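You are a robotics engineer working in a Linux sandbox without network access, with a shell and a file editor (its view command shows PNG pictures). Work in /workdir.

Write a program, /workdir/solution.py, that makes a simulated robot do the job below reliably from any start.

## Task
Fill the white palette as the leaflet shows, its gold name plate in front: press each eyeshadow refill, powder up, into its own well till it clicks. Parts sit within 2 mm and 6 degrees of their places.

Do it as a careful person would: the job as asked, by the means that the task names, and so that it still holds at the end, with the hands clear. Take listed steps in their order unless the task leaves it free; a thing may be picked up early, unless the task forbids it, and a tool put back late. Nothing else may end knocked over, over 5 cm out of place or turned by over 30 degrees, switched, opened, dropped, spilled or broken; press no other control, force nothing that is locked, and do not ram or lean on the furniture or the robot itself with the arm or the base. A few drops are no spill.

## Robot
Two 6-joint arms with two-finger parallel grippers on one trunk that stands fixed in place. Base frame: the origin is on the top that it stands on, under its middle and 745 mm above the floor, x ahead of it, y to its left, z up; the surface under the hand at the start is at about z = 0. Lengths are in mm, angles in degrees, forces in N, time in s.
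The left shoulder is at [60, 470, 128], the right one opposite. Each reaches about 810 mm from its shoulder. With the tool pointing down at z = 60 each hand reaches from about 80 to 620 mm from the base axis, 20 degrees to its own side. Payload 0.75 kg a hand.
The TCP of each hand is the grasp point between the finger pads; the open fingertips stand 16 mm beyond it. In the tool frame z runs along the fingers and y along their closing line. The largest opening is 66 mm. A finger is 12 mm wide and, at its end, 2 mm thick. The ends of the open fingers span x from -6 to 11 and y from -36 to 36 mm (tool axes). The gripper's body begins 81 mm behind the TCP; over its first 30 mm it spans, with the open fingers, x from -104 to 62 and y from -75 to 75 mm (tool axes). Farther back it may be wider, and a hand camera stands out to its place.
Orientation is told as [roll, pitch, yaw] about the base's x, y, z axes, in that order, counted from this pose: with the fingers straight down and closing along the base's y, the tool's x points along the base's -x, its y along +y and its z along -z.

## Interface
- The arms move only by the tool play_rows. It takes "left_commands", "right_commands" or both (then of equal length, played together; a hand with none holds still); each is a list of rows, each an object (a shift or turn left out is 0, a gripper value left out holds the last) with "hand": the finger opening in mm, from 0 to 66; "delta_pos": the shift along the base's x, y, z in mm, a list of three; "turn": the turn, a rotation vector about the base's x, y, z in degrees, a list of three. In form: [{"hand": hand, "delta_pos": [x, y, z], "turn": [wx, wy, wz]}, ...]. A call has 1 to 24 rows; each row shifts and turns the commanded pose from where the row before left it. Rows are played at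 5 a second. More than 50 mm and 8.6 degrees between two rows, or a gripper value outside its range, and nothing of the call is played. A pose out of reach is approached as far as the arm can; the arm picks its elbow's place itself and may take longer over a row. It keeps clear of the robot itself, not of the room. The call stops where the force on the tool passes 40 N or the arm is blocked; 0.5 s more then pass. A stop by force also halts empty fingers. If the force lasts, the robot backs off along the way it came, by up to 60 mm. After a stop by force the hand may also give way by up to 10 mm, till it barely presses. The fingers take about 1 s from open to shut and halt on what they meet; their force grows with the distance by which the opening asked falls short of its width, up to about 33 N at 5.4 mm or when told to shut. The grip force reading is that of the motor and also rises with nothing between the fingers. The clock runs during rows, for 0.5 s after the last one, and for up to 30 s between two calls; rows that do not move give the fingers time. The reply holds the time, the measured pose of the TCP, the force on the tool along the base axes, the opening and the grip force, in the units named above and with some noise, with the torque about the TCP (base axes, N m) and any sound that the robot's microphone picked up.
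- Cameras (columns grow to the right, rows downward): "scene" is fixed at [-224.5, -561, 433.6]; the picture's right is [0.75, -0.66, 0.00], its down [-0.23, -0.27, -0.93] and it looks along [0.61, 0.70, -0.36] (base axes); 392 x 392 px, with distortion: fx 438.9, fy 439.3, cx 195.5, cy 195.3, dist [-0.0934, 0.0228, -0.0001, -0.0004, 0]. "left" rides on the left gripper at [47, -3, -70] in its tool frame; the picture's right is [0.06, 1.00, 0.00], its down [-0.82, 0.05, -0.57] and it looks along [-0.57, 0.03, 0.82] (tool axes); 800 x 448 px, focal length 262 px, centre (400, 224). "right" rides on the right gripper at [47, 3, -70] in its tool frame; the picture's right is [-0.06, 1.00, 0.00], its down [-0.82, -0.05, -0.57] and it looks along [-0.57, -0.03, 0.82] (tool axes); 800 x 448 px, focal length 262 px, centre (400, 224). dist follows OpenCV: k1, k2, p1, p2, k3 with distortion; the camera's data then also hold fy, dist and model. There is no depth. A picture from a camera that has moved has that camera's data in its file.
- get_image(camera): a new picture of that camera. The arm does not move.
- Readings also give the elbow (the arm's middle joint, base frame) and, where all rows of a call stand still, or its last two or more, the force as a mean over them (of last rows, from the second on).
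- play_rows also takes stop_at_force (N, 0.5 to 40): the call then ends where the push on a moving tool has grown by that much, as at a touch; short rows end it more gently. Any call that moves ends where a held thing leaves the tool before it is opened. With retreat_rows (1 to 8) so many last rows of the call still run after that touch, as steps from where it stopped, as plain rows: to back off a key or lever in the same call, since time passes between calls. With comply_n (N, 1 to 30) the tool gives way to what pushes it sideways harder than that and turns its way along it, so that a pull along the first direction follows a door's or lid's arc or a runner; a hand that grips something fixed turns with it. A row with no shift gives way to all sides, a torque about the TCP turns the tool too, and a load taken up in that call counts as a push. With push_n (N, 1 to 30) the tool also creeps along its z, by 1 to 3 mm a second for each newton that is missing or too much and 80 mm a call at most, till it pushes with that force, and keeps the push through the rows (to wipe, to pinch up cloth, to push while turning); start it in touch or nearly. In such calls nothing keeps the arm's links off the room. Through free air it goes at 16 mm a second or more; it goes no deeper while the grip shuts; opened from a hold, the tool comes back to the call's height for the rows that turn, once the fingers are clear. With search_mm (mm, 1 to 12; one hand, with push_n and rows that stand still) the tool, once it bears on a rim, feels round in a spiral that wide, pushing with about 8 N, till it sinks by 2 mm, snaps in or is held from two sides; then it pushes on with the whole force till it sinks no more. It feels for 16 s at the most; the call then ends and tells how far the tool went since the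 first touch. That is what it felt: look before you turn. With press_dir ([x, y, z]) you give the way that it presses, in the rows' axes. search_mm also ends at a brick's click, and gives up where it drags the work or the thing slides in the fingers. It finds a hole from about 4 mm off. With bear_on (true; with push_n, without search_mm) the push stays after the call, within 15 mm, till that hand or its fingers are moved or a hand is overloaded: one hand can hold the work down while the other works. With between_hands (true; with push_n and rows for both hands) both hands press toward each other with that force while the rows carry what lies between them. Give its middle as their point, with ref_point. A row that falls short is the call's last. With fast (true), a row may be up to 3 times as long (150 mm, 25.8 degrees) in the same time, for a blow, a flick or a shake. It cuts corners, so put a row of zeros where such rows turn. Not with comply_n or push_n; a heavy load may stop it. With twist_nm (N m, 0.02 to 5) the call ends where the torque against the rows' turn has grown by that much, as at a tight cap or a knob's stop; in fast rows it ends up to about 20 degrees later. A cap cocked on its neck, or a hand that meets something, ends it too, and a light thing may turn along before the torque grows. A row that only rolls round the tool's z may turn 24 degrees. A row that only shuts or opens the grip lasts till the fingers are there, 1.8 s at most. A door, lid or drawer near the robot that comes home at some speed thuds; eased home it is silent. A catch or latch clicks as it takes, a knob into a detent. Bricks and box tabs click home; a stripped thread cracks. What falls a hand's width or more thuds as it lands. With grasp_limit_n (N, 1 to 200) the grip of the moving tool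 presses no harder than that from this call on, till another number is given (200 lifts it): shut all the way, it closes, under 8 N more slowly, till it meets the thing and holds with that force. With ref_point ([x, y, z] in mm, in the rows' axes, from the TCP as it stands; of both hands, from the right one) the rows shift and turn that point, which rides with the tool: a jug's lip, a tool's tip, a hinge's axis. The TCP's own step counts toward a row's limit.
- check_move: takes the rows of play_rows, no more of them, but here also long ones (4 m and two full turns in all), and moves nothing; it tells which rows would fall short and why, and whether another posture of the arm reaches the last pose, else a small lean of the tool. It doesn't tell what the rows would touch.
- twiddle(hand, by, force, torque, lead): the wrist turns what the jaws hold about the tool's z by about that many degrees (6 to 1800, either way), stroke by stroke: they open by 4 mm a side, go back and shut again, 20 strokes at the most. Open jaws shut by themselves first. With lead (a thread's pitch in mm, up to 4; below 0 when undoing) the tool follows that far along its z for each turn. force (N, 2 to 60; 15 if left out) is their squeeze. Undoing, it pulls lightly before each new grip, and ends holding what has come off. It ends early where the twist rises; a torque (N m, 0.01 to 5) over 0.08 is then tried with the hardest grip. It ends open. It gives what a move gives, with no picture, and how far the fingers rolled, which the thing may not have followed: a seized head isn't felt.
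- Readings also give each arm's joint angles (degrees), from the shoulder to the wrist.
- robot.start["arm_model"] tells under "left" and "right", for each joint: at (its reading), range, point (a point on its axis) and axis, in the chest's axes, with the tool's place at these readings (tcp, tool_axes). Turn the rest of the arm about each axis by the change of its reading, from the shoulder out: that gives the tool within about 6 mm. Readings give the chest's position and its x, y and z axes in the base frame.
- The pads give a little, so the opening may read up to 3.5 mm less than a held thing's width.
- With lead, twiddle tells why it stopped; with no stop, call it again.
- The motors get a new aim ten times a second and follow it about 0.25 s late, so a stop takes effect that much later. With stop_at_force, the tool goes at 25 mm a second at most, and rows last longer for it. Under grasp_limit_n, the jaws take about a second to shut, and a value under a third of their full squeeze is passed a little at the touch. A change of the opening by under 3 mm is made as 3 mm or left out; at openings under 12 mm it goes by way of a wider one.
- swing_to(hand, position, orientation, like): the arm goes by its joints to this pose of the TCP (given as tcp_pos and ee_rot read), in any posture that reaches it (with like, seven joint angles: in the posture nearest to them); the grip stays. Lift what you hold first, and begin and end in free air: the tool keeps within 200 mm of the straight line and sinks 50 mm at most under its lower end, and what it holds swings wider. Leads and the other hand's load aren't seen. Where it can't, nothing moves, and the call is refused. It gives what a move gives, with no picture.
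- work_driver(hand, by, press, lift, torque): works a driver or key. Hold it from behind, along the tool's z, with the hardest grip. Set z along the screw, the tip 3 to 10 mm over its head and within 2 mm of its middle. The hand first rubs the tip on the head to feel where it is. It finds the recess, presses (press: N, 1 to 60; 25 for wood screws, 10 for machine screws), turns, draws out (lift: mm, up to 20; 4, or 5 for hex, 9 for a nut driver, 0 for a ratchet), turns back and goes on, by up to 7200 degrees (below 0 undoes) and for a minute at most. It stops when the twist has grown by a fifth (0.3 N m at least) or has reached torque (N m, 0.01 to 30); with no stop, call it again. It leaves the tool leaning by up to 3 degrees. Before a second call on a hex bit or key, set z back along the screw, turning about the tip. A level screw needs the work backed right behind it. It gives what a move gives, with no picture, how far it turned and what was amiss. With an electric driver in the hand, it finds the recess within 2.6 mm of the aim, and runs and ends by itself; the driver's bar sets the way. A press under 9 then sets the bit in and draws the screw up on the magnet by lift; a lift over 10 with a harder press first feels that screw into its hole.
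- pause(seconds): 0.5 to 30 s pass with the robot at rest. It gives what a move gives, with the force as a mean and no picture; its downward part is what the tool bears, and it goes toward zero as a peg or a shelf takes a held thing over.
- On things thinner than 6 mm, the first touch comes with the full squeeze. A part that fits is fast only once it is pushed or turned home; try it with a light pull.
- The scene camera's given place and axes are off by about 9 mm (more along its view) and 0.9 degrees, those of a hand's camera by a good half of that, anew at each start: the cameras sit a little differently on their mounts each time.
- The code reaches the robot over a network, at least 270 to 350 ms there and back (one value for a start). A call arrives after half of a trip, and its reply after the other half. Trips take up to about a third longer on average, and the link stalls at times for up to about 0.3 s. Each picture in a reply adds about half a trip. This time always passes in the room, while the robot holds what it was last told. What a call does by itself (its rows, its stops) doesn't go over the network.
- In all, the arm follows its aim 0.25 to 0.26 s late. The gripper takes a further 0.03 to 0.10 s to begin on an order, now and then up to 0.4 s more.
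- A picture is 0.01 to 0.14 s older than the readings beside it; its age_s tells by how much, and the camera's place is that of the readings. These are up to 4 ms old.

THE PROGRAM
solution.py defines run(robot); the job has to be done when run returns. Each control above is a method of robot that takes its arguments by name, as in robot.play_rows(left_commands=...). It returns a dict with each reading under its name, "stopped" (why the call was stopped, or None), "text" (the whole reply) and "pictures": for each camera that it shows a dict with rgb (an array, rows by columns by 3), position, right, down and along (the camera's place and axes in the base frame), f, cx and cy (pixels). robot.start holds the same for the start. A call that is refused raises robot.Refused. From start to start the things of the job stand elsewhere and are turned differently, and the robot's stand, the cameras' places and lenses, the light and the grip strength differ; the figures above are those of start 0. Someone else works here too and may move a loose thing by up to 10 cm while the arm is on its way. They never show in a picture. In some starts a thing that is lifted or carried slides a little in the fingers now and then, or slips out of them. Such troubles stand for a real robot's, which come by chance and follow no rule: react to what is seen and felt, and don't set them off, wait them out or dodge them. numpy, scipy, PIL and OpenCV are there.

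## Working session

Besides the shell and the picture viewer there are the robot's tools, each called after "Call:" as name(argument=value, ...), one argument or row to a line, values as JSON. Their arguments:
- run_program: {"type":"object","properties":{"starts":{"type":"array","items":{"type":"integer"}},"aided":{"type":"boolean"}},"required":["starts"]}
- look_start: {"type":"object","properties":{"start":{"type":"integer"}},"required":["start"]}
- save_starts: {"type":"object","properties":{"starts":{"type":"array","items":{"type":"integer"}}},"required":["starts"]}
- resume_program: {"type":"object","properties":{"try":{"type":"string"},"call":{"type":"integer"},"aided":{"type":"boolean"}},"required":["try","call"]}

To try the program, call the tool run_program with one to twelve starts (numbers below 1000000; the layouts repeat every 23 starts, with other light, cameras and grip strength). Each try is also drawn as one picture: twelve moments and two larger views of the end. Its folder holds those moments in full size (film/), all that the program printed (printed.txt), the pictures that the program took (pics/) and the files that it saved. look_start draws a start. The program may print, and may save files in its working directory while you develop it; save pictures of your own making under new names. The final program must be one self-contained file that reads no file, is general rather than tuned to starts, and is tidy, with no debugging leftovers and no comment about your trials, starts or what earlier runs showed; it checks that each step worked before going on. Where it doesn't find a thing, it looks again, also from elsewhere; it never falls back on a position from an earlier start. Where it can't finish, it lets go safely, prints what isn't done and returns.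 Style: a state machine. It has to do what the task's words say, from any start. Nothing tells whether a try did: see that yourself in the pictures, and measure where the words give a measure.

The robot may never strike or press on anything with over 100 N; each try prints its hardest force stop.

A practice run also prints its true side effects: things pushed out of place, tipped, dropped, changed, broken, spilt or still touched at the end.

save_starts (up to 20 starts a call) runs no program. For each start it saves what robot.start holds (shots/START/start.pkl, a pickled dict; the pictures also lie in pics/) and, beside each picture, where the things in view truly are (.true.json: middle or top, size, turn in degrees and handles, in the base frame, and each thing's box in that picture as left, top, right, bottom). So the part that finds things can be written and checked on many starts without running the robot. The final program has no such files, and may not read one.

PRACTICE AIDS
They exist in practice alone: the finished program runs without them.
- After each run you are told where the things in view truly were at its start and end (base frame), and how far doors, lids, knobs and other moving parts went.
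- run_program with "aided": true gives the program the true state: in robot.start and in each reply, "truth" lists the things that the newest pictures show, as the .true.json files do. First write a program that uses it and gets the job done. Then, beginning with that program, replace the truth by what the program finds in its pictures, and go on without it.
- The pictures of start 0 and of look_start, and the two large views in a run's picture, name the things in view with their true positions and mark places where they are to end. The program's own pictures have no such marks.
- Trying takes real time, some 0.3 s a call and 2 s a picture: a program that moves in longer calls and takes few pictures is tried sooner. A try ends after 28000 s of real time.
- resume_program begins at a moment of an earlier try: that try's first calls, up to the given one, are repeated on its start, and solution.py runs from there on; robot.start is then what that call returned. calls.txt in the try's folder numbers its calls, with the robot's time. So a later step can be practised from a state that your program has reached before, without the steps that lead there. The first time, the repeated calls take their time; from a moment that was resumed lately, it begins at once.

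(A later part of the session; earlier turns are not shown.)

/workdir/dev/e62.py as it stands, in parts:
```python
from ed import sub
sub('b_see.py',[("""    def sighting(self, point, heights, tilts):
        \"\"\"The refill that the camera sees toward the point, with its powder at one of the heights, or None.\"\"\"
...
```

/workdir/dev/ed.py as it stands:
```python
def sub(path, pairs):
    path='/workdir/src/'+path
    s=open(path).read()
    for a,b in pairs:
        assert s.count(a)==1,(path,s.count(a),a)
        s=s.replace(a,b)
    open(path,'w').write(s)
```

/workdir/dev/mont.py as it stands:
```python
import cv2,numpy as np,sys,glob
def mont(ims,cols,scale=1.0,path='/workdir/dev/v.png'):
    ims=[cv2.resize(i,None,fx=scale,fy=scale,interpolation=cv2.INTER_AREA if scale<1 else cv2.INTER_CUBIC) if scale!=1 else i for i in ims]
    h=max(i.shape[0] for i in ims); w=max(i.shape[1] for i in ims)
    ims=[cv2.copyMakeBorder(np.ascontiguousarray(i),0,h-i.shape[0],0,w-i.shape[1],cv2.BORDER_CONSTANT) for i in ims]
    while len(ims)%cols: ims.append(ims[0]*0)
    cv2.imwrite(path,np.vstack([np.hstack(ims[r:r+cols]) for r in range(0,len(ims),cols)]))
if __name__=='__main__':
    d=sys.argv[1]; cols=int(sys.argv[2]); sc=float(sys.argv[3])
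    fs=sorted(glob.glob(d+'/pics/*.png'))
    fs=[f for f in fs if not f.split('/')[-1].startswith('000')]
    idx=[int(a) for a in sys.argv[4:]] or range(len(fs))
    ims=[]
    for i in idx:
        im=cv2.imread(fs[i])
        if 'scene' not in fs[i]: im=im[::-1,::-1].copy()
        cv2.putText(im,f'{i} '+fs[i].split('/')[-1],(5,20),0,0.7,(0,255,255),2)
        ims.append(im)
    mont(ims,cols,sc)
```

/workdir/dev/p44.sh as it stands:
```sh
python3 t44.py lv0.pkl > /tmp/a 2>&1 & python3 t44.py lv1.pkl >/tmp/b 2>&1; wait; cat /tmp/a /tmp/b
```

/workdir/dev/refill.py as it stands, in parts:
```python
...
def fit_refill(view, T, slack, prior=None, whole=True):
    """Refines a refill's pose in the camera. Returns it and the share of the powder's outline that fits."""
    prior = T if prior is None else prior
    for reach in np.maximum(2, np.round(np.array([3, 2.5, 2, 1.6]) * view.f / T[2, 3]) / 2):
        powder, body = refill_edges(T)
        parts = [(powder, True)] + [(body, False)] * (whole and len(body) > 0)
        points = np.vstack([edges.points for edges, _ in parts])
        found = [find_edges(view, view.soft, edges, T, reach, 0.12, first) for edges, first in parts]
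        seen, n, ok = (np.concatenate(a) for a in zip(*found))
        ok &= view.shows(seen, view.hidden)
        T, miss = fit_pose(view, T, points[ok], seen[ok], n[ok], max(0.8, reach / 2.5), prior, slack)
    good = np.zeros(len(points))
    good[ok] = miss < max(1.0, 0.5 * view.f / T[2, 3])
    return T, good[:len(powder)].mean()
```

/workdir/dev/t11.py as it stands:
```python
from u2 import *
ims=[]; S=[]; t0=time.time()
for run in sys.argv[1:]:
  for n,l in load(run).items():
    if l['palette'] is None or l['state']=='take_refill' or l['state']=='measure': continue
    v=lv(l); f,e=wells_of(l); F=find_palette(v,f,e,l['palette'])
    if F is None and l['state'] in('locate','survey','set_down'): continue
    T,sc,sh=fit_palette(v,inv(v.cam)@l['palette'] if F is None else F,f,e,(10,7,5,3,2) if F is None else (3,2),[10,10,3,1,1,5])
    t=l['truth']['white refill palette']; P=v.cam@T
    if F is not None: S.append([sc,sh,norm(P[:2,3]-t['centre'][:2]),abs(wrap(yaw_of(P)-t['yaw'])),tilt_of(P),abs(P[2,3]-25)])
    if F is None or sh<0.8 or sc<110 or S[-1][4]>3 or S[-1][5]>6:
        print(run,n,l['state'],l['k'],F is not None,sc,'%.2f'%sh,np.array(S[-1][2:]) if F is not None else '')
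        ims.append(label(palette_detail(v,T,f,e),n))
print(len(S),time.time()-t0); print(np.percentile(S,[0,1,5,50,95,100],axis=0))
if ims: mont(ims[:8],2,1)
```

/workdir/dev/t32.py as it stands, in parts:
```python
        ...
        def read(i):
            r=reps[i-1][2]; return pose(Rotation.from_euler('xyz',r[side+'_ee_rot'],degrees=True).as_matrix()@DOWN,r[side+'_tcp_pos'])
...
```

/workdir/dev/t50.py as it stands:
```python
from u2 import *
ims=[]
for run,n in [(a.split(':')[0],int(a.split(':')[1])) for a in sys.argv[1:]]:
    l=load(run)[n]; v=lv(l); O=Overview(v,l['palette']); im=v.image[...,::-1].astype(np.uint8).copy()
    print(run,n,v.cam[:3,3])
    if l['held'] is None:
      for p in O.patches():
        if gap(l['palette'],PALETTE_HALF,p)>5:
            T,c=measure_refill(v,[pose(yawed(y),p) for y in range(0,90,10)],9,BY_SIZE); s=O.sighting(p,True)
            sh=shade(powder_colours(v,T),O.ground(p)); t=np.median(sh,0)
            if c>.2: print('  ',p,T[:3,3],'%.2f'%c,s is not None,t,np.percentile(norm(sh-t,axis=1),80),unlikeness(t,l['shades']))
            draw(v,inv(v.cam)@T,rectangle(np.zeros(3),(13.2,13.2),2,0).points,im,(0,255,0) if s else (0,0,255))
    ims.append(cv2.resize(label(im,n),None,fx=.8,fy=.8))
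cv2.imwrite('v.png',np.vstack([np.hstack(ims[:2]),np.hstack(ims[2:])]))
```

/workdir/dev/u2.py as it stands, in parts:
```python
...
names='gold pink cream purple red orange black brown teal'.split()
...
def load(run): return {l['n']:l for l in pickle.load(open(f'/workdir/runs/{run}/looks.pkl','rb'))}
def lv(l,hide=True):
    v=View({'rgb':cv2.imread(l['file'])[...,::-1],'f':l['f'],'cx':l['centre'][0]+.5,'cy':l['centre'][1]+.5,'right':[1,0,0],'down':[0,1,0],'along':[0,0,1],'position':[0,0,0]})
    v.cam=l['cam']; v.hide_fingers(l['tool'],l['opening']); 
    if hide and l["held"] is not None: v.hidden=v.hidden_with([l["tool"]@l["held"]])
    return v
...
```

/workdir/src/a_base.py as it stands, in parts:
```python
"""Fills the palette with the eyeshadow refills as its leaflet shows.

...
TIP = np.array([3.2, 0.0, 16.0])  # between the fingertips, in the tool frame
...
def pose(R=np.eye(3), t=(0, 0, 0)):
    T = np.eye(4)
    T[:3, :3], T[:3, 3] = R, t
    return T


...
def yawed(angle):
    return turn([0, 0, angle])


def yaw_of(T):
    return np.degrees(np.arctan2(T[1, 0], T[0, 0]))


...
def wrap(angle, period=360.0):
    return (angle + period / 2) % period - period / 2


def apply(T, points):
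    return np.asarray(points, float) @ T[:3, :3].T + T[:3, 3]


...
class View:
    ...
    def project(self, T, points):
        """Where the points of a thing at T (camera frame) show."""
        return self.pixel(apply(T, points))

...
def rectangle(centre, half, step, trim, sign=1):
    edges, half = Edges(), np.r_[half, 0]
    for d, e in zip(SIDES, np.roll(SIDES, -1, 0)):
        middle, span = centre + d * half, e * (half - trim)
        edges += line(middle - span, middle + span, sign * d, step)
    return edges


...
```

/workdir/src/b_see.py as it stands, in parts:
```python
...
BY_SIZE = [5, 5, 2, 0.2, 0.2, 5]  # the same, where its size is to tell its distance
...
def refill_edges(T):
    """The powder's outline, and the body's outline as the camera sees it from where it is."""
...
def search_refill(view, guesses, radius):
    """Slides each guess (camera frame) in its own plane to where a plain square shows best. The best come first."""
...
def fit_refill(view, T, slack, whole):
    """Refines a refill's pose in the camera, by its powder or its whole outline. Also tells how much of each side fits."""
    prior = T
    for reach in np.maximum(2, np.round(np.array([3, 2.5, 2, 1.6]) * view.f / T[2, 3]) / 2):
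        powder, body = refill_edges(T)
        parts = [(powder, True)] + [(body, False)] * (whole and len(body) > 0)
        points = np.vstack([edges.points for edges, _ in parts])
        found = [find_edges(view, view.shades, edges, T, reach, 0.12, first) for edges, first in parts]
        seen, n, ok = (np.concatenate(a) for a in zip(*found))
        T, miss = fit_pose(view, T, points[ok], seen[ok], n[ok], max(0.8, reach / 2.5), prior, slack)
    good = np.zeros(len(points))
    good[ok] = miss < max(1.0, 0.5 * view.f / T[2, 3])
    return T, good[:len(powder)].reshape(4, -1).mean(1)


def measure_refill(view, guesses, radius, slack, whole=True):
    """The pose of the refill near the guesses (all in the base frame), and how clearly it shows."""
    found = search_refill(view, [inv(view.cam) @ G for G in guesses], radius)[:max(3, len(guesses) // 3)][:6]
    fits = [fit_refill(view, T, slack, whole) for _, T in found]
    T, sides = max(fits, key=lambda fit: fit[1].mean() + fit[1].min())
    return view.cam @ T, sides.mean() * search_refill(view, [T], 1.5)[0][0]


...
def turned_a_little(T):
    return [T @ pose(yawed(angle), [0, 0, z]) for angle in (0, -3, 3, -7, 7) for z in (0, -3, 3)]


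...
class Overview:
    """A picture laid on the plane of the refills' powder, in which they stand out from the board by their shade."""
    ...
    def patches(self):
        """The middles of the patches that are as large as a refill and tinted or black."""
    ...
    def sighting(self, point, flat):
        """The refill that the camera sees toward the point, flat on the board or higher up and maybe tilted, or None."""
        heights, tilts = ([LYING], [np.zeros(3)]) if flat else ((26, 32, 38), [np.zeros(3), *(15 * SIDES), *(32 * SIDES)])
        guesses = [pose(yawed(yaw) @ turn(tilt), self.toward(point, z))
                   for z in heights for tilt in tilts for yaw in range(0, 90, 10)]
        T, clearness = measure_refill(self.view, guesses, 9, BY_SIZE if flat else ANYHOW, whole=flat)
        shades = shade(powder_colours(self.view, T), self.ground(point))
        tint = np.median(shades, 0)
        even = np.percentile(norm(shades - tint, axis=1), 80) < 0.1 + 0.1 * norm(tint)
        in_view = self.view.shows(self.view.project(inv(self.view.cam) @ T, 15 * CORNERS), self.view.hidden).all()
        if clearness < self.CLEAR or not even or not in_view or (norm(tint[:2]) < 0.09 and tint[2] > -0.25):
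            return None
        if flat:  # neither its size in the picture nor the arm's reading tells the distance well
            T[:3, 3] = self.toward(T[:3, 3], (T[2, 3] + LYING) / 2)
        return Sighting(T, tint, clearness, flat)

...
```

```bash
cd /workdir/dev; cat > t49.py <<'E'
from u2 import *
ims=[]
for a in sys.argv[1:]:
        run,n,x,y=a.split(':'); l=load(run)[int(n)]
        v=lv(l); O=Overview(v,l['palette'])
        p=min(O.patches(),key=lambda p:norm(p-[float(x),float(y),22]))
        guesses=[pose(yawed(y),p) for y in range(0,90,10)]
        f=search_refill(v,[inv(v.cam)@G for G in guesses],9)
        print([(round(float(s),2),round(yaw_of(v.cam@T))) for s,T in f])
        for s,T in f[:3]:
            T2,sides=fit_refill(v,T,BY_SIZE,True); print(sides,(v.cam@T2)[:3,3],yaw_of(v.cam@T2),search_refill(v,[T2],1.5)[0][0])
            T3,sides=fit_refill(v,T,BY_SIZE,False); print('  powder',sides,(v.cam@T3)[:3,3],yaw_of(v.cam@T3),search_refill(v,[T3],1.5)[0][0])
            c=v.project(T,[0,0,0]).astype(int); big=cv2.resize(v.image[c[1]-50:c[1]+50,c[0]-50:c[0]+50,::-1].astype(np.uint8),None,fx=4,fy=4,interpolation=cv2.INTER_CUBIC)
            for TT,col in((T,(255,0,0)),(T2,(0,255,0))):
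                for u in v.project(TT,rectangle(np.zeros(3),(13.2,13.2),2,0).points): cv2.circle(big,tuple(((u-c+50.5)*4).astype(int).tolist()),1,col,-1)
            ims.append(big)
cv2.imwrite('v.png',np.vstack([np.hstack(ims[i:i+3]) for i in range(0,len(ims),3)]))
E
python3 t49.py 025_start100:238:246:-48 025_start100:238:370:-86
```

```text
[(0.37, 80), (0.3, 0), (0.14, 50), (0.11, 30), (0.11, 60), (0.11, 10), (0.08, 40), (0.06, 70), (0.06, 20)]
[0.55 0.45 0.6  0.65] [246.8  -49.27  20.54] 80.44433609315875 0.5046722406717501
  powder [0.55 0.65 0.6  0.7 ] [246.4  -48.49  22.49] 80.30825033350871 0.4648373900727357
[0.85 1.   0.9  0.1 ] [246.79 -45.9   15.46] -4.055490892424599 0.4725424291554119
  powder [0.85 1.   0.9  0.1 ] [246.77 -46.12  15.21] -4.09372708143821 0.47196547951049633
[0.35 0.7  0.15 0.05] [241.15 -43.69  22.2 ] 52.752732371879425 0.11329150211785183
  powder [0.4  0.6  0.2  0.05] [240.91 -43.96  21.22] 51.48821697424024 0.12548638856281388
[(0.96, 80), (0.79, 0), (0.65, 70), (0.41, 10), (0.26, 20), (0.26, 60), (0.21, 30), (0.19, 40), (0.19, 50)]
[1.   0.05 1.   0.7 ] [373.03 -88.26  19.44] 82.42944292347552 1.0784736037745235
  powder [1.  1.  1.  0.9] [370.04 -86.38  22.21] 82.5424646456358 0.9024549709489256
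[0.7 1.  0.  1. ] [373.05 -88.28  19.41] -7.502409990629655 1.0784737921744212
  powder [0.85 1.   1.   1.  ] [370.02 -86.37  22.23] -7.379644035824989 0.8999045466366935
[0.45 0.6  0.35 0.55] [368.95 -84.91  23.  ] 70.59052414330903 0.6275632277799998
  powder [1.  1.  1.  0.9] [370.06 -86.39  22.18] 82.44704895543292 0.906645689217658
```

View /workdir/dev/v.png

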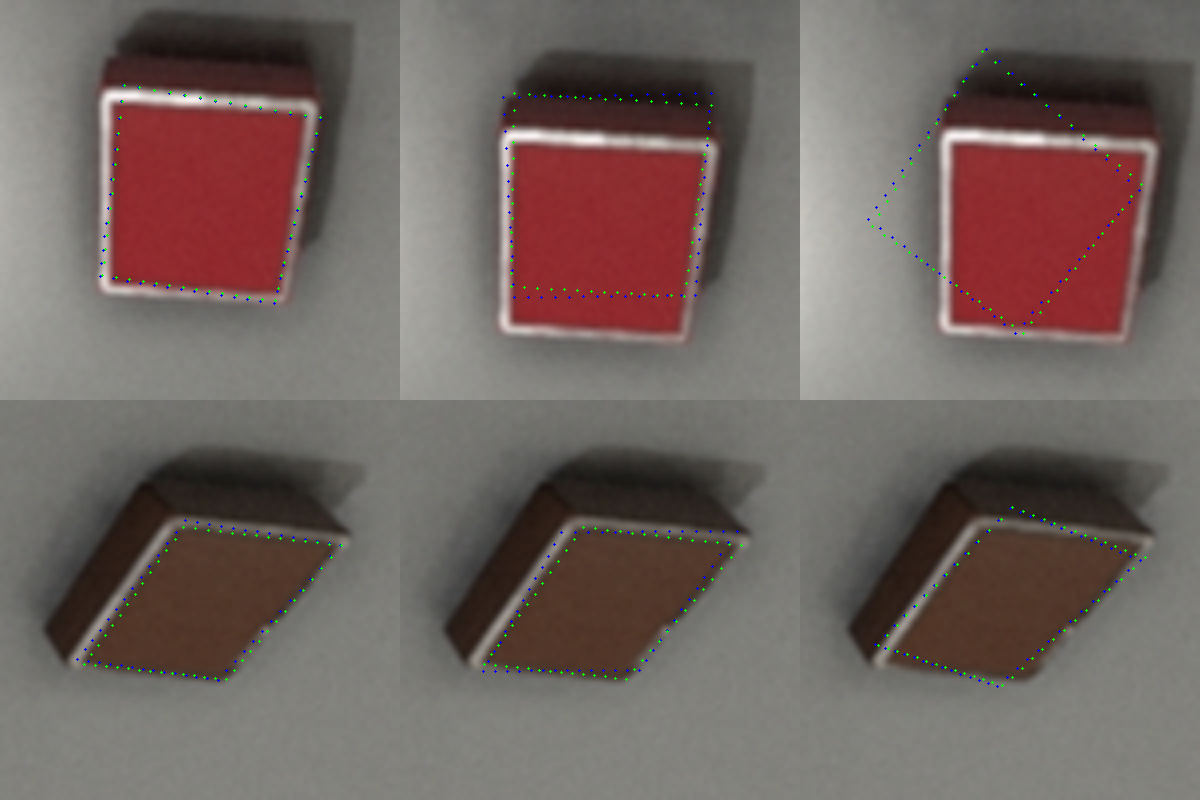

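```bash
cd /workdir/dev; cat > e63.py <<'E'
from ed import sub
sub('b_see.py',[("for yaw in range(0, 90, 10)]","for yaw in range(0, 90, 6)]"),
("""    T, sides = max(fits, key=lambda fit: fit[1].mean() + fit[1].min())
    return view.cam @ T, sides.mean() * search_refill(view, [T], 1.5)[0][0]
""","""    return max(((view.cam @ T, share * search_refill(view, [T], 1.5)[0][0]) for T, share in fits), key=lambda fit: fit[1])
"""),
("    return T, good[:len(powder)].reshape(4, -1).mean(1)","    return T, good[:len(powder)].mean()"),
("Also tells how much of each side fits.","Also tells how much of the powder fits."),
])
E
cp ../src/b_see.py /tmp/b_see1.py; PYTHONPATH=. python3 e63.py; sh p44.sh;  python3 t50.py 025_start100:223 025_start100:238 025_start101:33 024_start79:104
```

```text
155 156 71s [0.58 0.71 0.89 1.14 1.45] ['58/137black'] extra []
[(17.5, '13', 41, 'teal', 214), (18.1, '36', 32, 'teal', 191), (18.9, '4', 57, 'teal', 209), (18.9, '58', 215, 'teal', 185), (19.0, '13', 29, 'teal', 196), (19.0, '4', 19, 'red', 259)] [(23.7, '4', 3, 'gold', 241), (24.0, '36', 3, 'gold', 233), (24.0, '39', 3, 'gold', 252), (24.0, '58', 6, 'pink', 240), (25.0, '36', 6, 'pink', 243), (25.5, '39', 6, 'pink', 246)] [19.35 21.2  21.8  22.3  23.4 ]
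170 170 67s [0.65 0.81 0.93 1.14 1.48] [] extra []
[(19.3, '34', 9, 'red', 296), (19.6, '18', 6, 'red', 300), (19.8, '34', 76, 'purple', 216), (19.9, '8', 9, 'red', 286), (20.1, '18', 95, 'brown', 230), (20.1, '8', 88, 'purple', 208)] [(23.8, '18', 6, 'pink', 247), (23.9, '34', 218, 'teal', 168), (24.1, '40', 9, 'teal', 246), (24.3, '7', 6, 'gold', 245), (24.5, '1', 3, 'gold', 232), (26.6, '8', 9, 'pink', 233)] [20.75 21.6  22.   22.5  23.55]
025_start100 223 [237.92   2.21 176.09]
   [242. -46.  22.] [241.15 -47.37  19.1 ] 1.55 True [ 1.08 -0.08 -0.31] 0.058863286 [5.08 3.14 8.05 3.8  0.2  2.61 9.52 4.86 8.2 ]
   [372. -88.  22.] [371.91 -89.21  22.48] 1.00 True [ 0.35  0.15 -0.35] 0.026647005 [2.55 2.44 3.06 3.14 2.79 2.19 3.42 0.39 5.07]
025_start100 238 [243.9   14.29 170.39]
   [246. -48.  22.] [246.79 -45.9   15.46] 0.34 True [ 1.05 -0.07 -0.31] 0.088052064 [4.92 2.98 7.77 3.67 0.19 2.49 9.19 4.62 8.04]
   [370. -86.  22.] [373.03 -88.26  19.44] 0.74 True [ 0.34  0.15 -0.35] 0.028814483 [2.56 2.47 3.05 3.15 2.82 2.22 3.36 0.38 5.05]
025_start101 33 [ 265.88 -120.81  182.79]
   [322. 154.  22.] [324.81 160.63  17.38] 0.40 True [ 1.05 -0.07 -0.28] 0.09643371 [4.92 2.88 7.66 3.58 0.16 2.51 9.12 4.47 8.03]
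   [302. -72.  22.] [304.03 -71.48  19.68] 0.44 True [ 0.28  0.67 -0.21] 0.03330658 [0.54 4.37 4.36 5.62 3.97 2.24 6.58 3.54 5.53]
   [498. -66.  22.] [492.86 -64.37  24.59] 0.26 False [ 0.21  0.37 -0.16] 0.40164277 [1.39 3.18 2.39 4.29 3.53 2.25 4.06 1.97 4.72]
024_start79 104 [243.79 -34.72 151.97]
   [ 250. -104.   22.] [ 250.28 -100.02   16.46] 0.29 False [ 0.43 -0.47 -0.23] 0.24421279 [5.15 2.31 5.54 0.16 2.8  3.96 5.12 3.5  5.74]
```

```bash
cd /workdir/dev; (for r in 024_start48 024_start49 024_start51 024_start54 024_start55 025_start97; do python3 replay.py ../runs/$r | tail -1; done > /tmp/a 2>&1 & for r in 024_start60 024_start61 024_start66 024_start68 025_start114; do python3 replay.py ../runs/$r | tail -1; done > /tmp/b 2>&1; wait; cat /tmp/a /tmp/b | sort | uniq -c)
cat > t52.py <<'E'
from u2 import *
import glob
if len(sys.argv)>2: exec(sys.argv[2])
runs=sorted(g.split('/')[3] for g in glob.glob('/workdir/runs/02[3-5]_*/looks.pkl'))[int(sys.argv[1])::2]
S=[];bad=[];t0=time.time();Z=[]
for run in runs:
  for n,l in load(run).items():
    if l['state']!='locate': continue
    k=l['k']; t=l['truth'][names[k]+' eyeshadow refill']
    if t['centre'][2]>17 or t['tilt']>2: continue
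    c=np.r_[t['centre'][:2],22]
    if norm(apply(l['now'],TIP)[:2]-c[:2])>30: continue
    v=lv(l); O=Overview(v,l['palette']); P=O.patches()
    p=min(P,key=lambda p:norm(p-c),default=None)
    s=O.sighting(p,True) if p is not None and norm(p-c)<30 else None
    if s is None or s.clearness<0.6 or abs(wrap(yaw_of(s.pose)-t['yaw'],90))>8: bad.append(f"{run}:{n}:{p[0]:.0f}:{p[1]:.0f} {names[k]} {s and round(float(s.clearness),2)}")
    if s: S.append(s.clearness); Z.append(s.pose[2,3])
print(len(S),'%.0fs'%(time.time()-t0),np.percentile(S,[0,2,10,50,90]),np.percentile(Z,[0,5,50,95,100]),bad)
E
cat > p52.sh <<'E'
python3 t52.py 0 "$@" > /tmp/a 2>&1 & python3 t52.py 1 "$@" >/tmp/b 2>&1; wait; cat /tmp/a /tmp/b
E
sh p52.sh; sed -i 's/np.array(\[3, 2.5, 2, 1.6\])/np.array([4.5, 3.5, 2.5, 2, 1.6])/' ../src/b_see.py; sh p52.sh
```

```text
     11 All refills have clicked into their wells.
135 34s [0.63 0.74 0.87 1.11 1.5 ] [18.86 20.66 22.06 23.47 24.21] []
127 33s [0.67 0.76 0.89 1.13 1.51] [18.99 19.68 22.   23.57 24.62] ['024_start79:104:250:-104 purple None']
135 37s [0.63 0.74 0.87 1.11 1.5 ] [18.85 20.61 22.07 23.57 25.58] []
127 35s [0.68 0.74 0.88 1.13 1.51] [18.97 19.67 22.   23.57 24.62] ['024_start79:104:250:-104 purple None']
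```

```bash
cd /workdir/dev; sed -i 's/range(0,90,10)/range(0,90,6)/' t49.py t50.py; python3 t49.py 025_start100:238:246:-48 024_start79:104:250:-104; python3 t50.py 025_start100:223 025_start100:238 024_start79:104 024_start79:106;  python3 t49.py 025_start100:238:246:-48 024_start79:104:250:-104 >/dev/null
```

```text
[(0.32, 78), (0.32, 84), (0.3, 0), (0.2, 6), (0.17, 48), (0.15, 72), (0.11, 30), (0.11, 60), (0.1, 54), (0.09, 36), (0.09, 42), (0.08, 12), (0.05, 24), (0.03, 66), (0.02, 18)]
0.9625 [246.38 -51.52  15.72] 85.70102680208026 1.4647988854079674
  powder 1.0 [246.38 -52.35  14.34] 86.0324386416317 1.735613869533292
0.9875 [246.39 -51.53  15.71] 85.71972146826435 1.4639982753169807
  powder 1.0 [246.38 -52.35  14.34] 86.05610497581398 1.7321473495832436
0.7125 [246.79 -45.9   15.47] -4.062479412173944 0.47280556183522116
  powder 0.7 [246.76 -46.09  15.32] -4.058141932332439 0.46704370188834055
[(0.33, 0), (0.28, 6), (0.22, 84), (0.2, 12), (0.19, 60), (0.16, 42), (0.13, 54), (0.1, 30), (0.1, 48), (0.1, 78), (0.09, 18), (0.08, 66), (0.07, 36), (0.06, 72), (0.05, 24)]
0.625 [ 250.62 -101.     15.33] -0.6669129456229654 0.41436108076665235
  powder 0.7 [ 250.27 -100.09   16.31] 2.706151601975222 0.4178798028946135
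0.525 [ 250.36 -101.6    16.22] 2.4827637183282234 0.42539238282672015
  powder 0.7 [ 250.27 -100.09   16.31] 2.740794442253761 0.4166971160882832
0.625 [ 250.6  -100.94   15.47] 89.3584346456242 0.4128186323916275
  powder 0.7 [ 250.27 -100.09   16.31] 92.6665632415576 0.4175241303880094
025_start100 223 [237.92   2.21 176.09]
   [242. -46.  22.] [241.15 -47.37  19.09] 1.55 True [ 1.08 -0.08 -0.31] 0.058564033 [5.08 3.14 8.05 3.8  0.2  2.61 9.52 4.86 8.2 ]
   [372. -88.  22.] [374.26 -90.53  19.96] 0.93 True [ 0.35  0.15 -0.35] 0.028424928 [2.54 2.45 3.06 3.15 2.8  2.19 3.41 0.4  5.07]
025_start100 238 [243.9   14.29 170.39]
   [246. -48.  22.] [246.39 -51.53  15.71] 1.47 True [ 1.08 -0.08 -0.31] 0.046856295 [5.05 3.12 8.01 3.77 0.21 2.59 9.46 4.82 8.18]
   [370. -86.  22.] [372.58 -88.05  19.72] 0.95 True [ 0.34  0.15 -0.35] 0.029383328 [2.56 2.47 3.04 3.15 2.82 2.22 3.35 0.38 5.04]
024_start79 104 [243.79 -34.72 151.97]
   [ 250. -104.   22.] [ 250.28 -100.03   16.45] 0.29 False [ 0.43 -0.47 -0.23] 0.24421279 [5.15 2.31 5.54 0.16 2.8  3.96 5.12 3.5  5.74]
024_start79 106 [225.43 -38.79 167.71]
   [ 250. -104.   22.] [ 250.7  -106.9    14.91] 1.18 False [ 0.45 -0.48 -0.23] 0.03968686 [5.23 2.35 5.68 0.24 2.79 4.   5.29 3.61 5.82]
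```

View /workdir/dev/v.png

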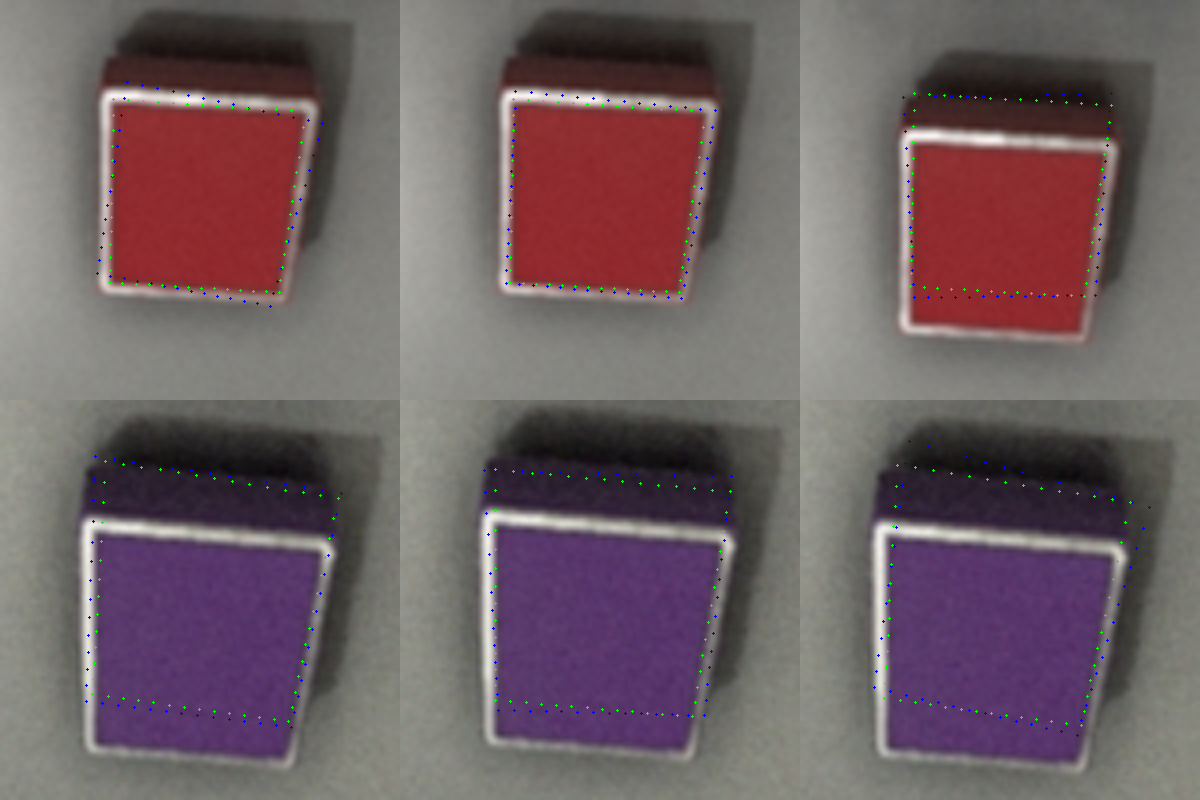

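```bash
cd /workdir/dev; sed -i 's/heights, tilts = (\[LYING\], \[np.zeros(3)\]) if flat/heights, tilts = ((LYING, LYING - 6), [np.zeros(3)]) if flat/' ../src/b_see.py; sh p52.sh; sh p44.sh | cut -c1-400
```

```text
135 59s [0.63 0.77 0.88 1.12 1.53] [18.74 20.48 21.92 23.35 25.49] []
128 56s [0.68 0.73 0.87 1.15 1.54] [18.73 19.46 21.85 23.41 24.62] []
155 156 131s [0.58 0.71 0.89 1.15 1.48] ['58/137black'] extra []
[(17.1, '13', 41, 'teal', 214), (17.7, '13', 3, 'gold', 240), (17.8, '36', 32, 'teal', 191), (18.6, '13', 29, 'teal', 196), (18.6, '4', 19, 'red', 259), (18.6, '58', 215, 'teal', 185)] [(23.1, '36', 3, 'gold', 233), (23.4, '39', 3, 'gold', 252), (23.4, '4', 154, 'orange', 144), (24.1, '58', 6, 'pink', 240), (24.4, '36', 6, 'pink', 243), (24.8, '39', 6, 'pink', 246)] [18.8  20.8  21.5  22.1  22.83]
170 170 124s [0.6  0.76 0.94 1.14 1.49] [] extra []
[(18.3, '34', 9, 'red', 296), (18.4, '18', 6, 'red', 300), (18.5, '8', 9, 'red', 286), (19.2, '40', 9, 'red', 289), (19.5, '34', 76, 'purple', 216), (19.9, '8', 88, 'purple', 208)] [(23.5, '46', 9, 'red', 291), (23.7, '34', 218, 'teal', 168), (23.7, '40', 9, 'teal', 246), (23.9, '18', 6, 'pink', 247), (24.1, '1', 3, 'gold', 232), (24.4, '8', 9, 'pink', 233)] [20.2 21.3 21.8 22.2 23.2]
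```

```bash
cd /workdir/dev; cat > t53.py <<'E'
from u2 import *
import glob
OLD={}; exec(open('/workdir/src/a_base.py').read()+open('/tmp/b_see1.py').read(),OLD)
runs=sorted(g.split('/')[3] for g in glob.glob('/workdir/runs/024_*/looks.pkl'))[int(sys.argv[1])::2]
R=[]
for run in runs:
    for n,l in load(run).items():
        if l['state'] not in('take_refill',): continue
        v=lv(l); k=l['k']; t=l['truth'][names[k]+' eyeshadow refill']
        if t['centre'][2]>17.5: continue
        shut=l['opening']<34; tip=apply(l['now'],TIP)
        G=pose(yawed(yaw_of(l['now'])),[*tip[:2],22])
        a,ca=measure_refill(v,turned_a_little(G),7 if shut else 10,BY_SIZE,True)
        b,cb=OLD['measure_refill'](v,turned_a_little(G),7 if shut else 10,BY_SIZE,True)
        R.append([shut,ca,cb,a[2,3]-22,b[2,3]-22])
        if abs(a[2,3]-b[2,3])>1 or ca<.5: print(run,n,names[k],np.array(R[-1]))
R=np.array(R); print(np.percentile(R[:,1:],[0,2,10,50,90,98,100],axis=0).T)
E
python3 t53.py 0 > /tmp/a 2>&1 & python3 t53.py 1 >/tmp/b 2>&1; wait; cat /tmp/a /tmp/b
```

```text
024_start54 196 brown [ 0.    0.77  0.96 -2.83 -1.03]
024_start66 14 gold [0.   0.04 0.04 3.8  3.8 ]
024_start68 197 brown [0.   0.81 0.97 0.52 1.61]
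024_start68 201 brown [ 1.    0.59  0.96 -1.03  0.67]
[[ 0.04  0.61  0.79  1.04  1.34  1.59  1.66]
 [ 0.04  0.64  0.83  1.03  1.33  1.59  1.66]
 [-4.73 -3.89 -2.26 -0.15  2.44  3.85  4.19]
 [-4.73 -3.88 -2.18 -0.08  2.44  3.89  4.19]]
024_start79 86 cream [ 1.    0.41  0.47 -4.76 -3.55]
[[ 0.41  0.57  0.78  1.09  1.41  1.57  1.65]
 [ 0.47  0.57  0.78  1.08  1.4   1.57  1.65]
 [-5.44 -4.98 -2.78 -0.47  1.52  2.2   3.09]
 [-5.43 -4.96 -2.78 -0.43  1.52  2.21  3.13]]
```

```bash
cd /workdir/dev; cat > e64.py <<'E'
from ed import sub
sub('b_see.py',[("""    for reach in np.maximum(2, np.round(np.array([4.5, 3.5, 2.5, 2, 1.6]) * view.f / T[2, 3]) / 2):
        powder, body = refill_edges(T)
        parts = [(powder, True)] + [(body, False)] * (whole and len(body) > 0)
""","""    for k, reach in enumerate(np.maximum(2, np.round(np.array([4.5, 3, 2.5, 2, 1.6]) * view.f / T[2, 3]) / 2)):
        powder, body = refill_edges(T)
        parts = [(powder, True)] + [(body, False)] * (whole and k > 0 and len(body) > 0)
""")])
E
PYTHONPATH=. python3 e64.py; python3 t53.py 0 > /tmp/a 2>&1 & python3 t53.py 1 >/tmp/b 2>&1; wait; cat /tmp/a /tmp/b; sh p52.sh; python3 t50.py 025_start100:238
```

```text
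024_start66 14 gold [0.   0.04 0.04 3.81 3.8 ]
024_start68 101 purple [ 0.    1.06  0.9   1.1  -0.06]
[[ 0.04  0.64  0.83  1.04  1.34  1.59  1.66]
 [ 0.04  0.64  0.83  1.03  1.33  1.59  1.66]
 [-4.73 -3.89 -2.18 -0.09  2.45  3.84  4.19]
 [-4.73 -3.88 -2.18 -0.08  2.44  3.89  4.19]]
024_start79 86 cream [ 1.    0.41  0.47 -4.76 -3.55]
[[ 0.41  0.58  0.78  1.09  1.41  1.57  1.65]
 [ 0.47  0.57  0.78  1.08  1.4   1.57  1.65]
 [-5.44 -4.98 -2.78 -0.46  1.52  2.22  3.09]
 [-5.43 -4.96 -2.78 -0.43  1.52  2.21  3.13]]
135 68s [0.63 0.81 0.89 1.12 1.53] [18.74 20.49 21.95 23.46 25.5 ] []
128 64s [0.66 0.75 0.88 1.15 1.54] [18.74 19.46 21.87 23.48 24.62] []
025_start100 238 [243.9   14.29 170.39]
   [246. -48.  22.] [246.39 -51.53  15.71] 1.45 True [ 1.08 -0.08 -0.31] 0.04685476 [5.05 3.12 8.01 3.77 0.21 2.59 9.46 4.82 8.18]
   [370. -86.  22.] [371.59 -87.5   20.56] 0.90 True [ 0.34  0.15 -0.36] 0.027414164 [2.56 2.47 3.06 3.15 2.81 2.22 3.37 0.38 5.06]Traceback (most recent call last):
  File "/workdir/dev/t50.py", line 14, in <module>
    cv2.imwrite('v.png',np.vstack([np.hstack(ims[:2]),np.hstack(ims[2:])]))
                                                      ~~~~~~~~~^^^^^^^^^
    return _nx.concatenate(arrs, 1, dtype=dtype, casting=casting)
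           ~~~~~~~~~~~~~~~^^^^^^^^^^^^^^^^^^^^^^^^^^^^^^^^^^^^^^^
ValueError: need at least one array to concatenate
```

```bash
cd /workdir/dev; cat t31.py; python3 t11.py $(cd ../runs; ls -d 024_* | head -6) > /tmp/a 2>&1 & python3 t11.py $(cd ../runs; ls -d 024_* | tail -6) > /tmp/b 2>&1; wait; cat /tmp/a /tmp/b; python3 t31.py 024_start52 159 163 165 169
```

```text
from u2 import *
# usage: t31.py RUN n...   palette overlay at those looks
L=load(sys.argv[1]); ims=[]
for n in map(int,sys.argv[2:]):
    l=L[n]; v=lv(l); f,e=wells_of(l); F=find_palette(v,f,e,l['palette'])
    T,sc,sh=fit_palette(v,inv(v.cam)@l['palette'] if F is None else F,f,e,(10,7,5,3,2) if F is None else (3,2),[10,10,3,1,1,5])
    print(n,l['state'],F is not None,sc,sh,(v.cam@T)[:3,3],tilt_of(v.cam@T))
    ims.append(label(palette_detail(v,T,f,e),n))
mont(ims,2,1)
024_start48 8 survey None True 453 1.00 [22.3   3.7   2.71  7.93]
024_start48 132 locate 5 True 90 0.66 [9.27 3.35 2.28 2.91]
024_start51 8 survey None True 250 0.89 [15.2   1.41  1.97  6.45]
024_start51 105 locate 4 True 125 0.72 [5.64 0.2  1.67 0.87]
024_start51 128 locate 5 True 164 0.75 [4.26 0.01 1.8  1.51]
024_start51 152 locate 6 True 256 0.74 [3.69 0.28 1.28 1.66]
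024_start51 163 carry 6 True 95 0.90 [4.54 0.46 0.29 0.3 ]
024_start51 167 insert 6 True 78 0.89 [4.5  1.02 0.44 0.24]
024_start52 8 survey None True 318 0.94 [11.78  2.71  4.44  5.94]
024_start52 150 locate 6 True 243 0.73 [15.58  3.66  1.07  5.57]
024_start52 159 carry 6 False -100 0.20 
024_start52 168 insert 6 True 95 0.93 [3.49 3.02 0.18 0.09]
024_start54 123 locate 4 True 109 0.92 [13.8   4.68  0.45  0.54]
024_start54 194 locate 7 True 138 0.78 [10.92  3.96  1.11  5.86]
024_start55 151 locate 6 True 241 0.78 [13.    3.89  0.48  0.95]
276 97.67036509513855
[[ 78.     0.66   0.98   0.01   0.01   0.  ]
 [ 95.     0.74   1.72   0.03   0.02   0.  ]
 [131.75   0.83   2.75   0.22   0.04   0.03]
 [233.     0.95   6.09   2.13   0.29   0.61]
 [366.5    1.    13.95   4.58   1.66   3.34]
 [493.     1.    27.78   4.95   4.44   7.93]]
024_start60 220 locate 8 True 80 0.90 [0.68 0.3  1.83 3.31]
024_start61 3 survey None True 406 1.00 [19.6   1.19  6.34  0.92]
024_start61 201 carry 7 True 191 0.88 [9.41 0.98 0.96 7.22]
024_start67 80 press 2 True 194 0.76 [5.41 2.94 0.11 1.35]
024_start67 128 press 4 True 204 0.80 [2.89 3.76 0.39 2.84]
024_start79 3 survey None True 287 1.00 [16.05  0.61  4.34  4.7 ]
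024_start79 94 insert 2 True 108 1.00 [7.34 3.82 0.07 0.09]
024_start79 98 press 2 True 130 0.70 [4.35 3.35 0.78 1.29]
024_start79 135 locate 4 True 113 0.91 [9.43 3.81 2.06 6.21]
024_start79 181 locate 6 True 150 1.00 [11.96  3.12  1.91  6.36]
024_start79 200 press 6 True 175 0.79 [9.53 3.78 0.56 2.12]
024_start79 226 press 7 True 186 0.79 [10.33  4.4   0.17  0.71]
287 103.52339172363281
[[ 80.     0.7    0.12   0.     0.01   0.  ]
 [118.16   0.79   0.62   0.06   0.01   0.  ]
 [151.3    0.84   1.27   0.19   0.04   0.02]
 [229.     0.96   4.65   2.87   0.3    0.43]
 [381.7    1.    13.58   4.99   1.53   3.43]
 [537.     1.    21.03   5.64   6.34   7.22]]
159 carry False -100 0.19834710743801653 [320.41 -34.67  20.16] 5.362620956782807
163 carry True 154 0.9274193548387096 [303.83 -34.01  28.3 ] 0.8064913214448161
165 carry True 117 0.9090909090909091 [304.14 -35.11  25.27] 0.0965254573805625Traceback (most recent call last):
  File "/workdir/dev/t31.py", line 5, in <module>
    l=L[n]; v=lv(l); f,e=wells_of(l); F=find_palette(v,f,e,l['palette'])
      ~^^^
KeyError: 169
```

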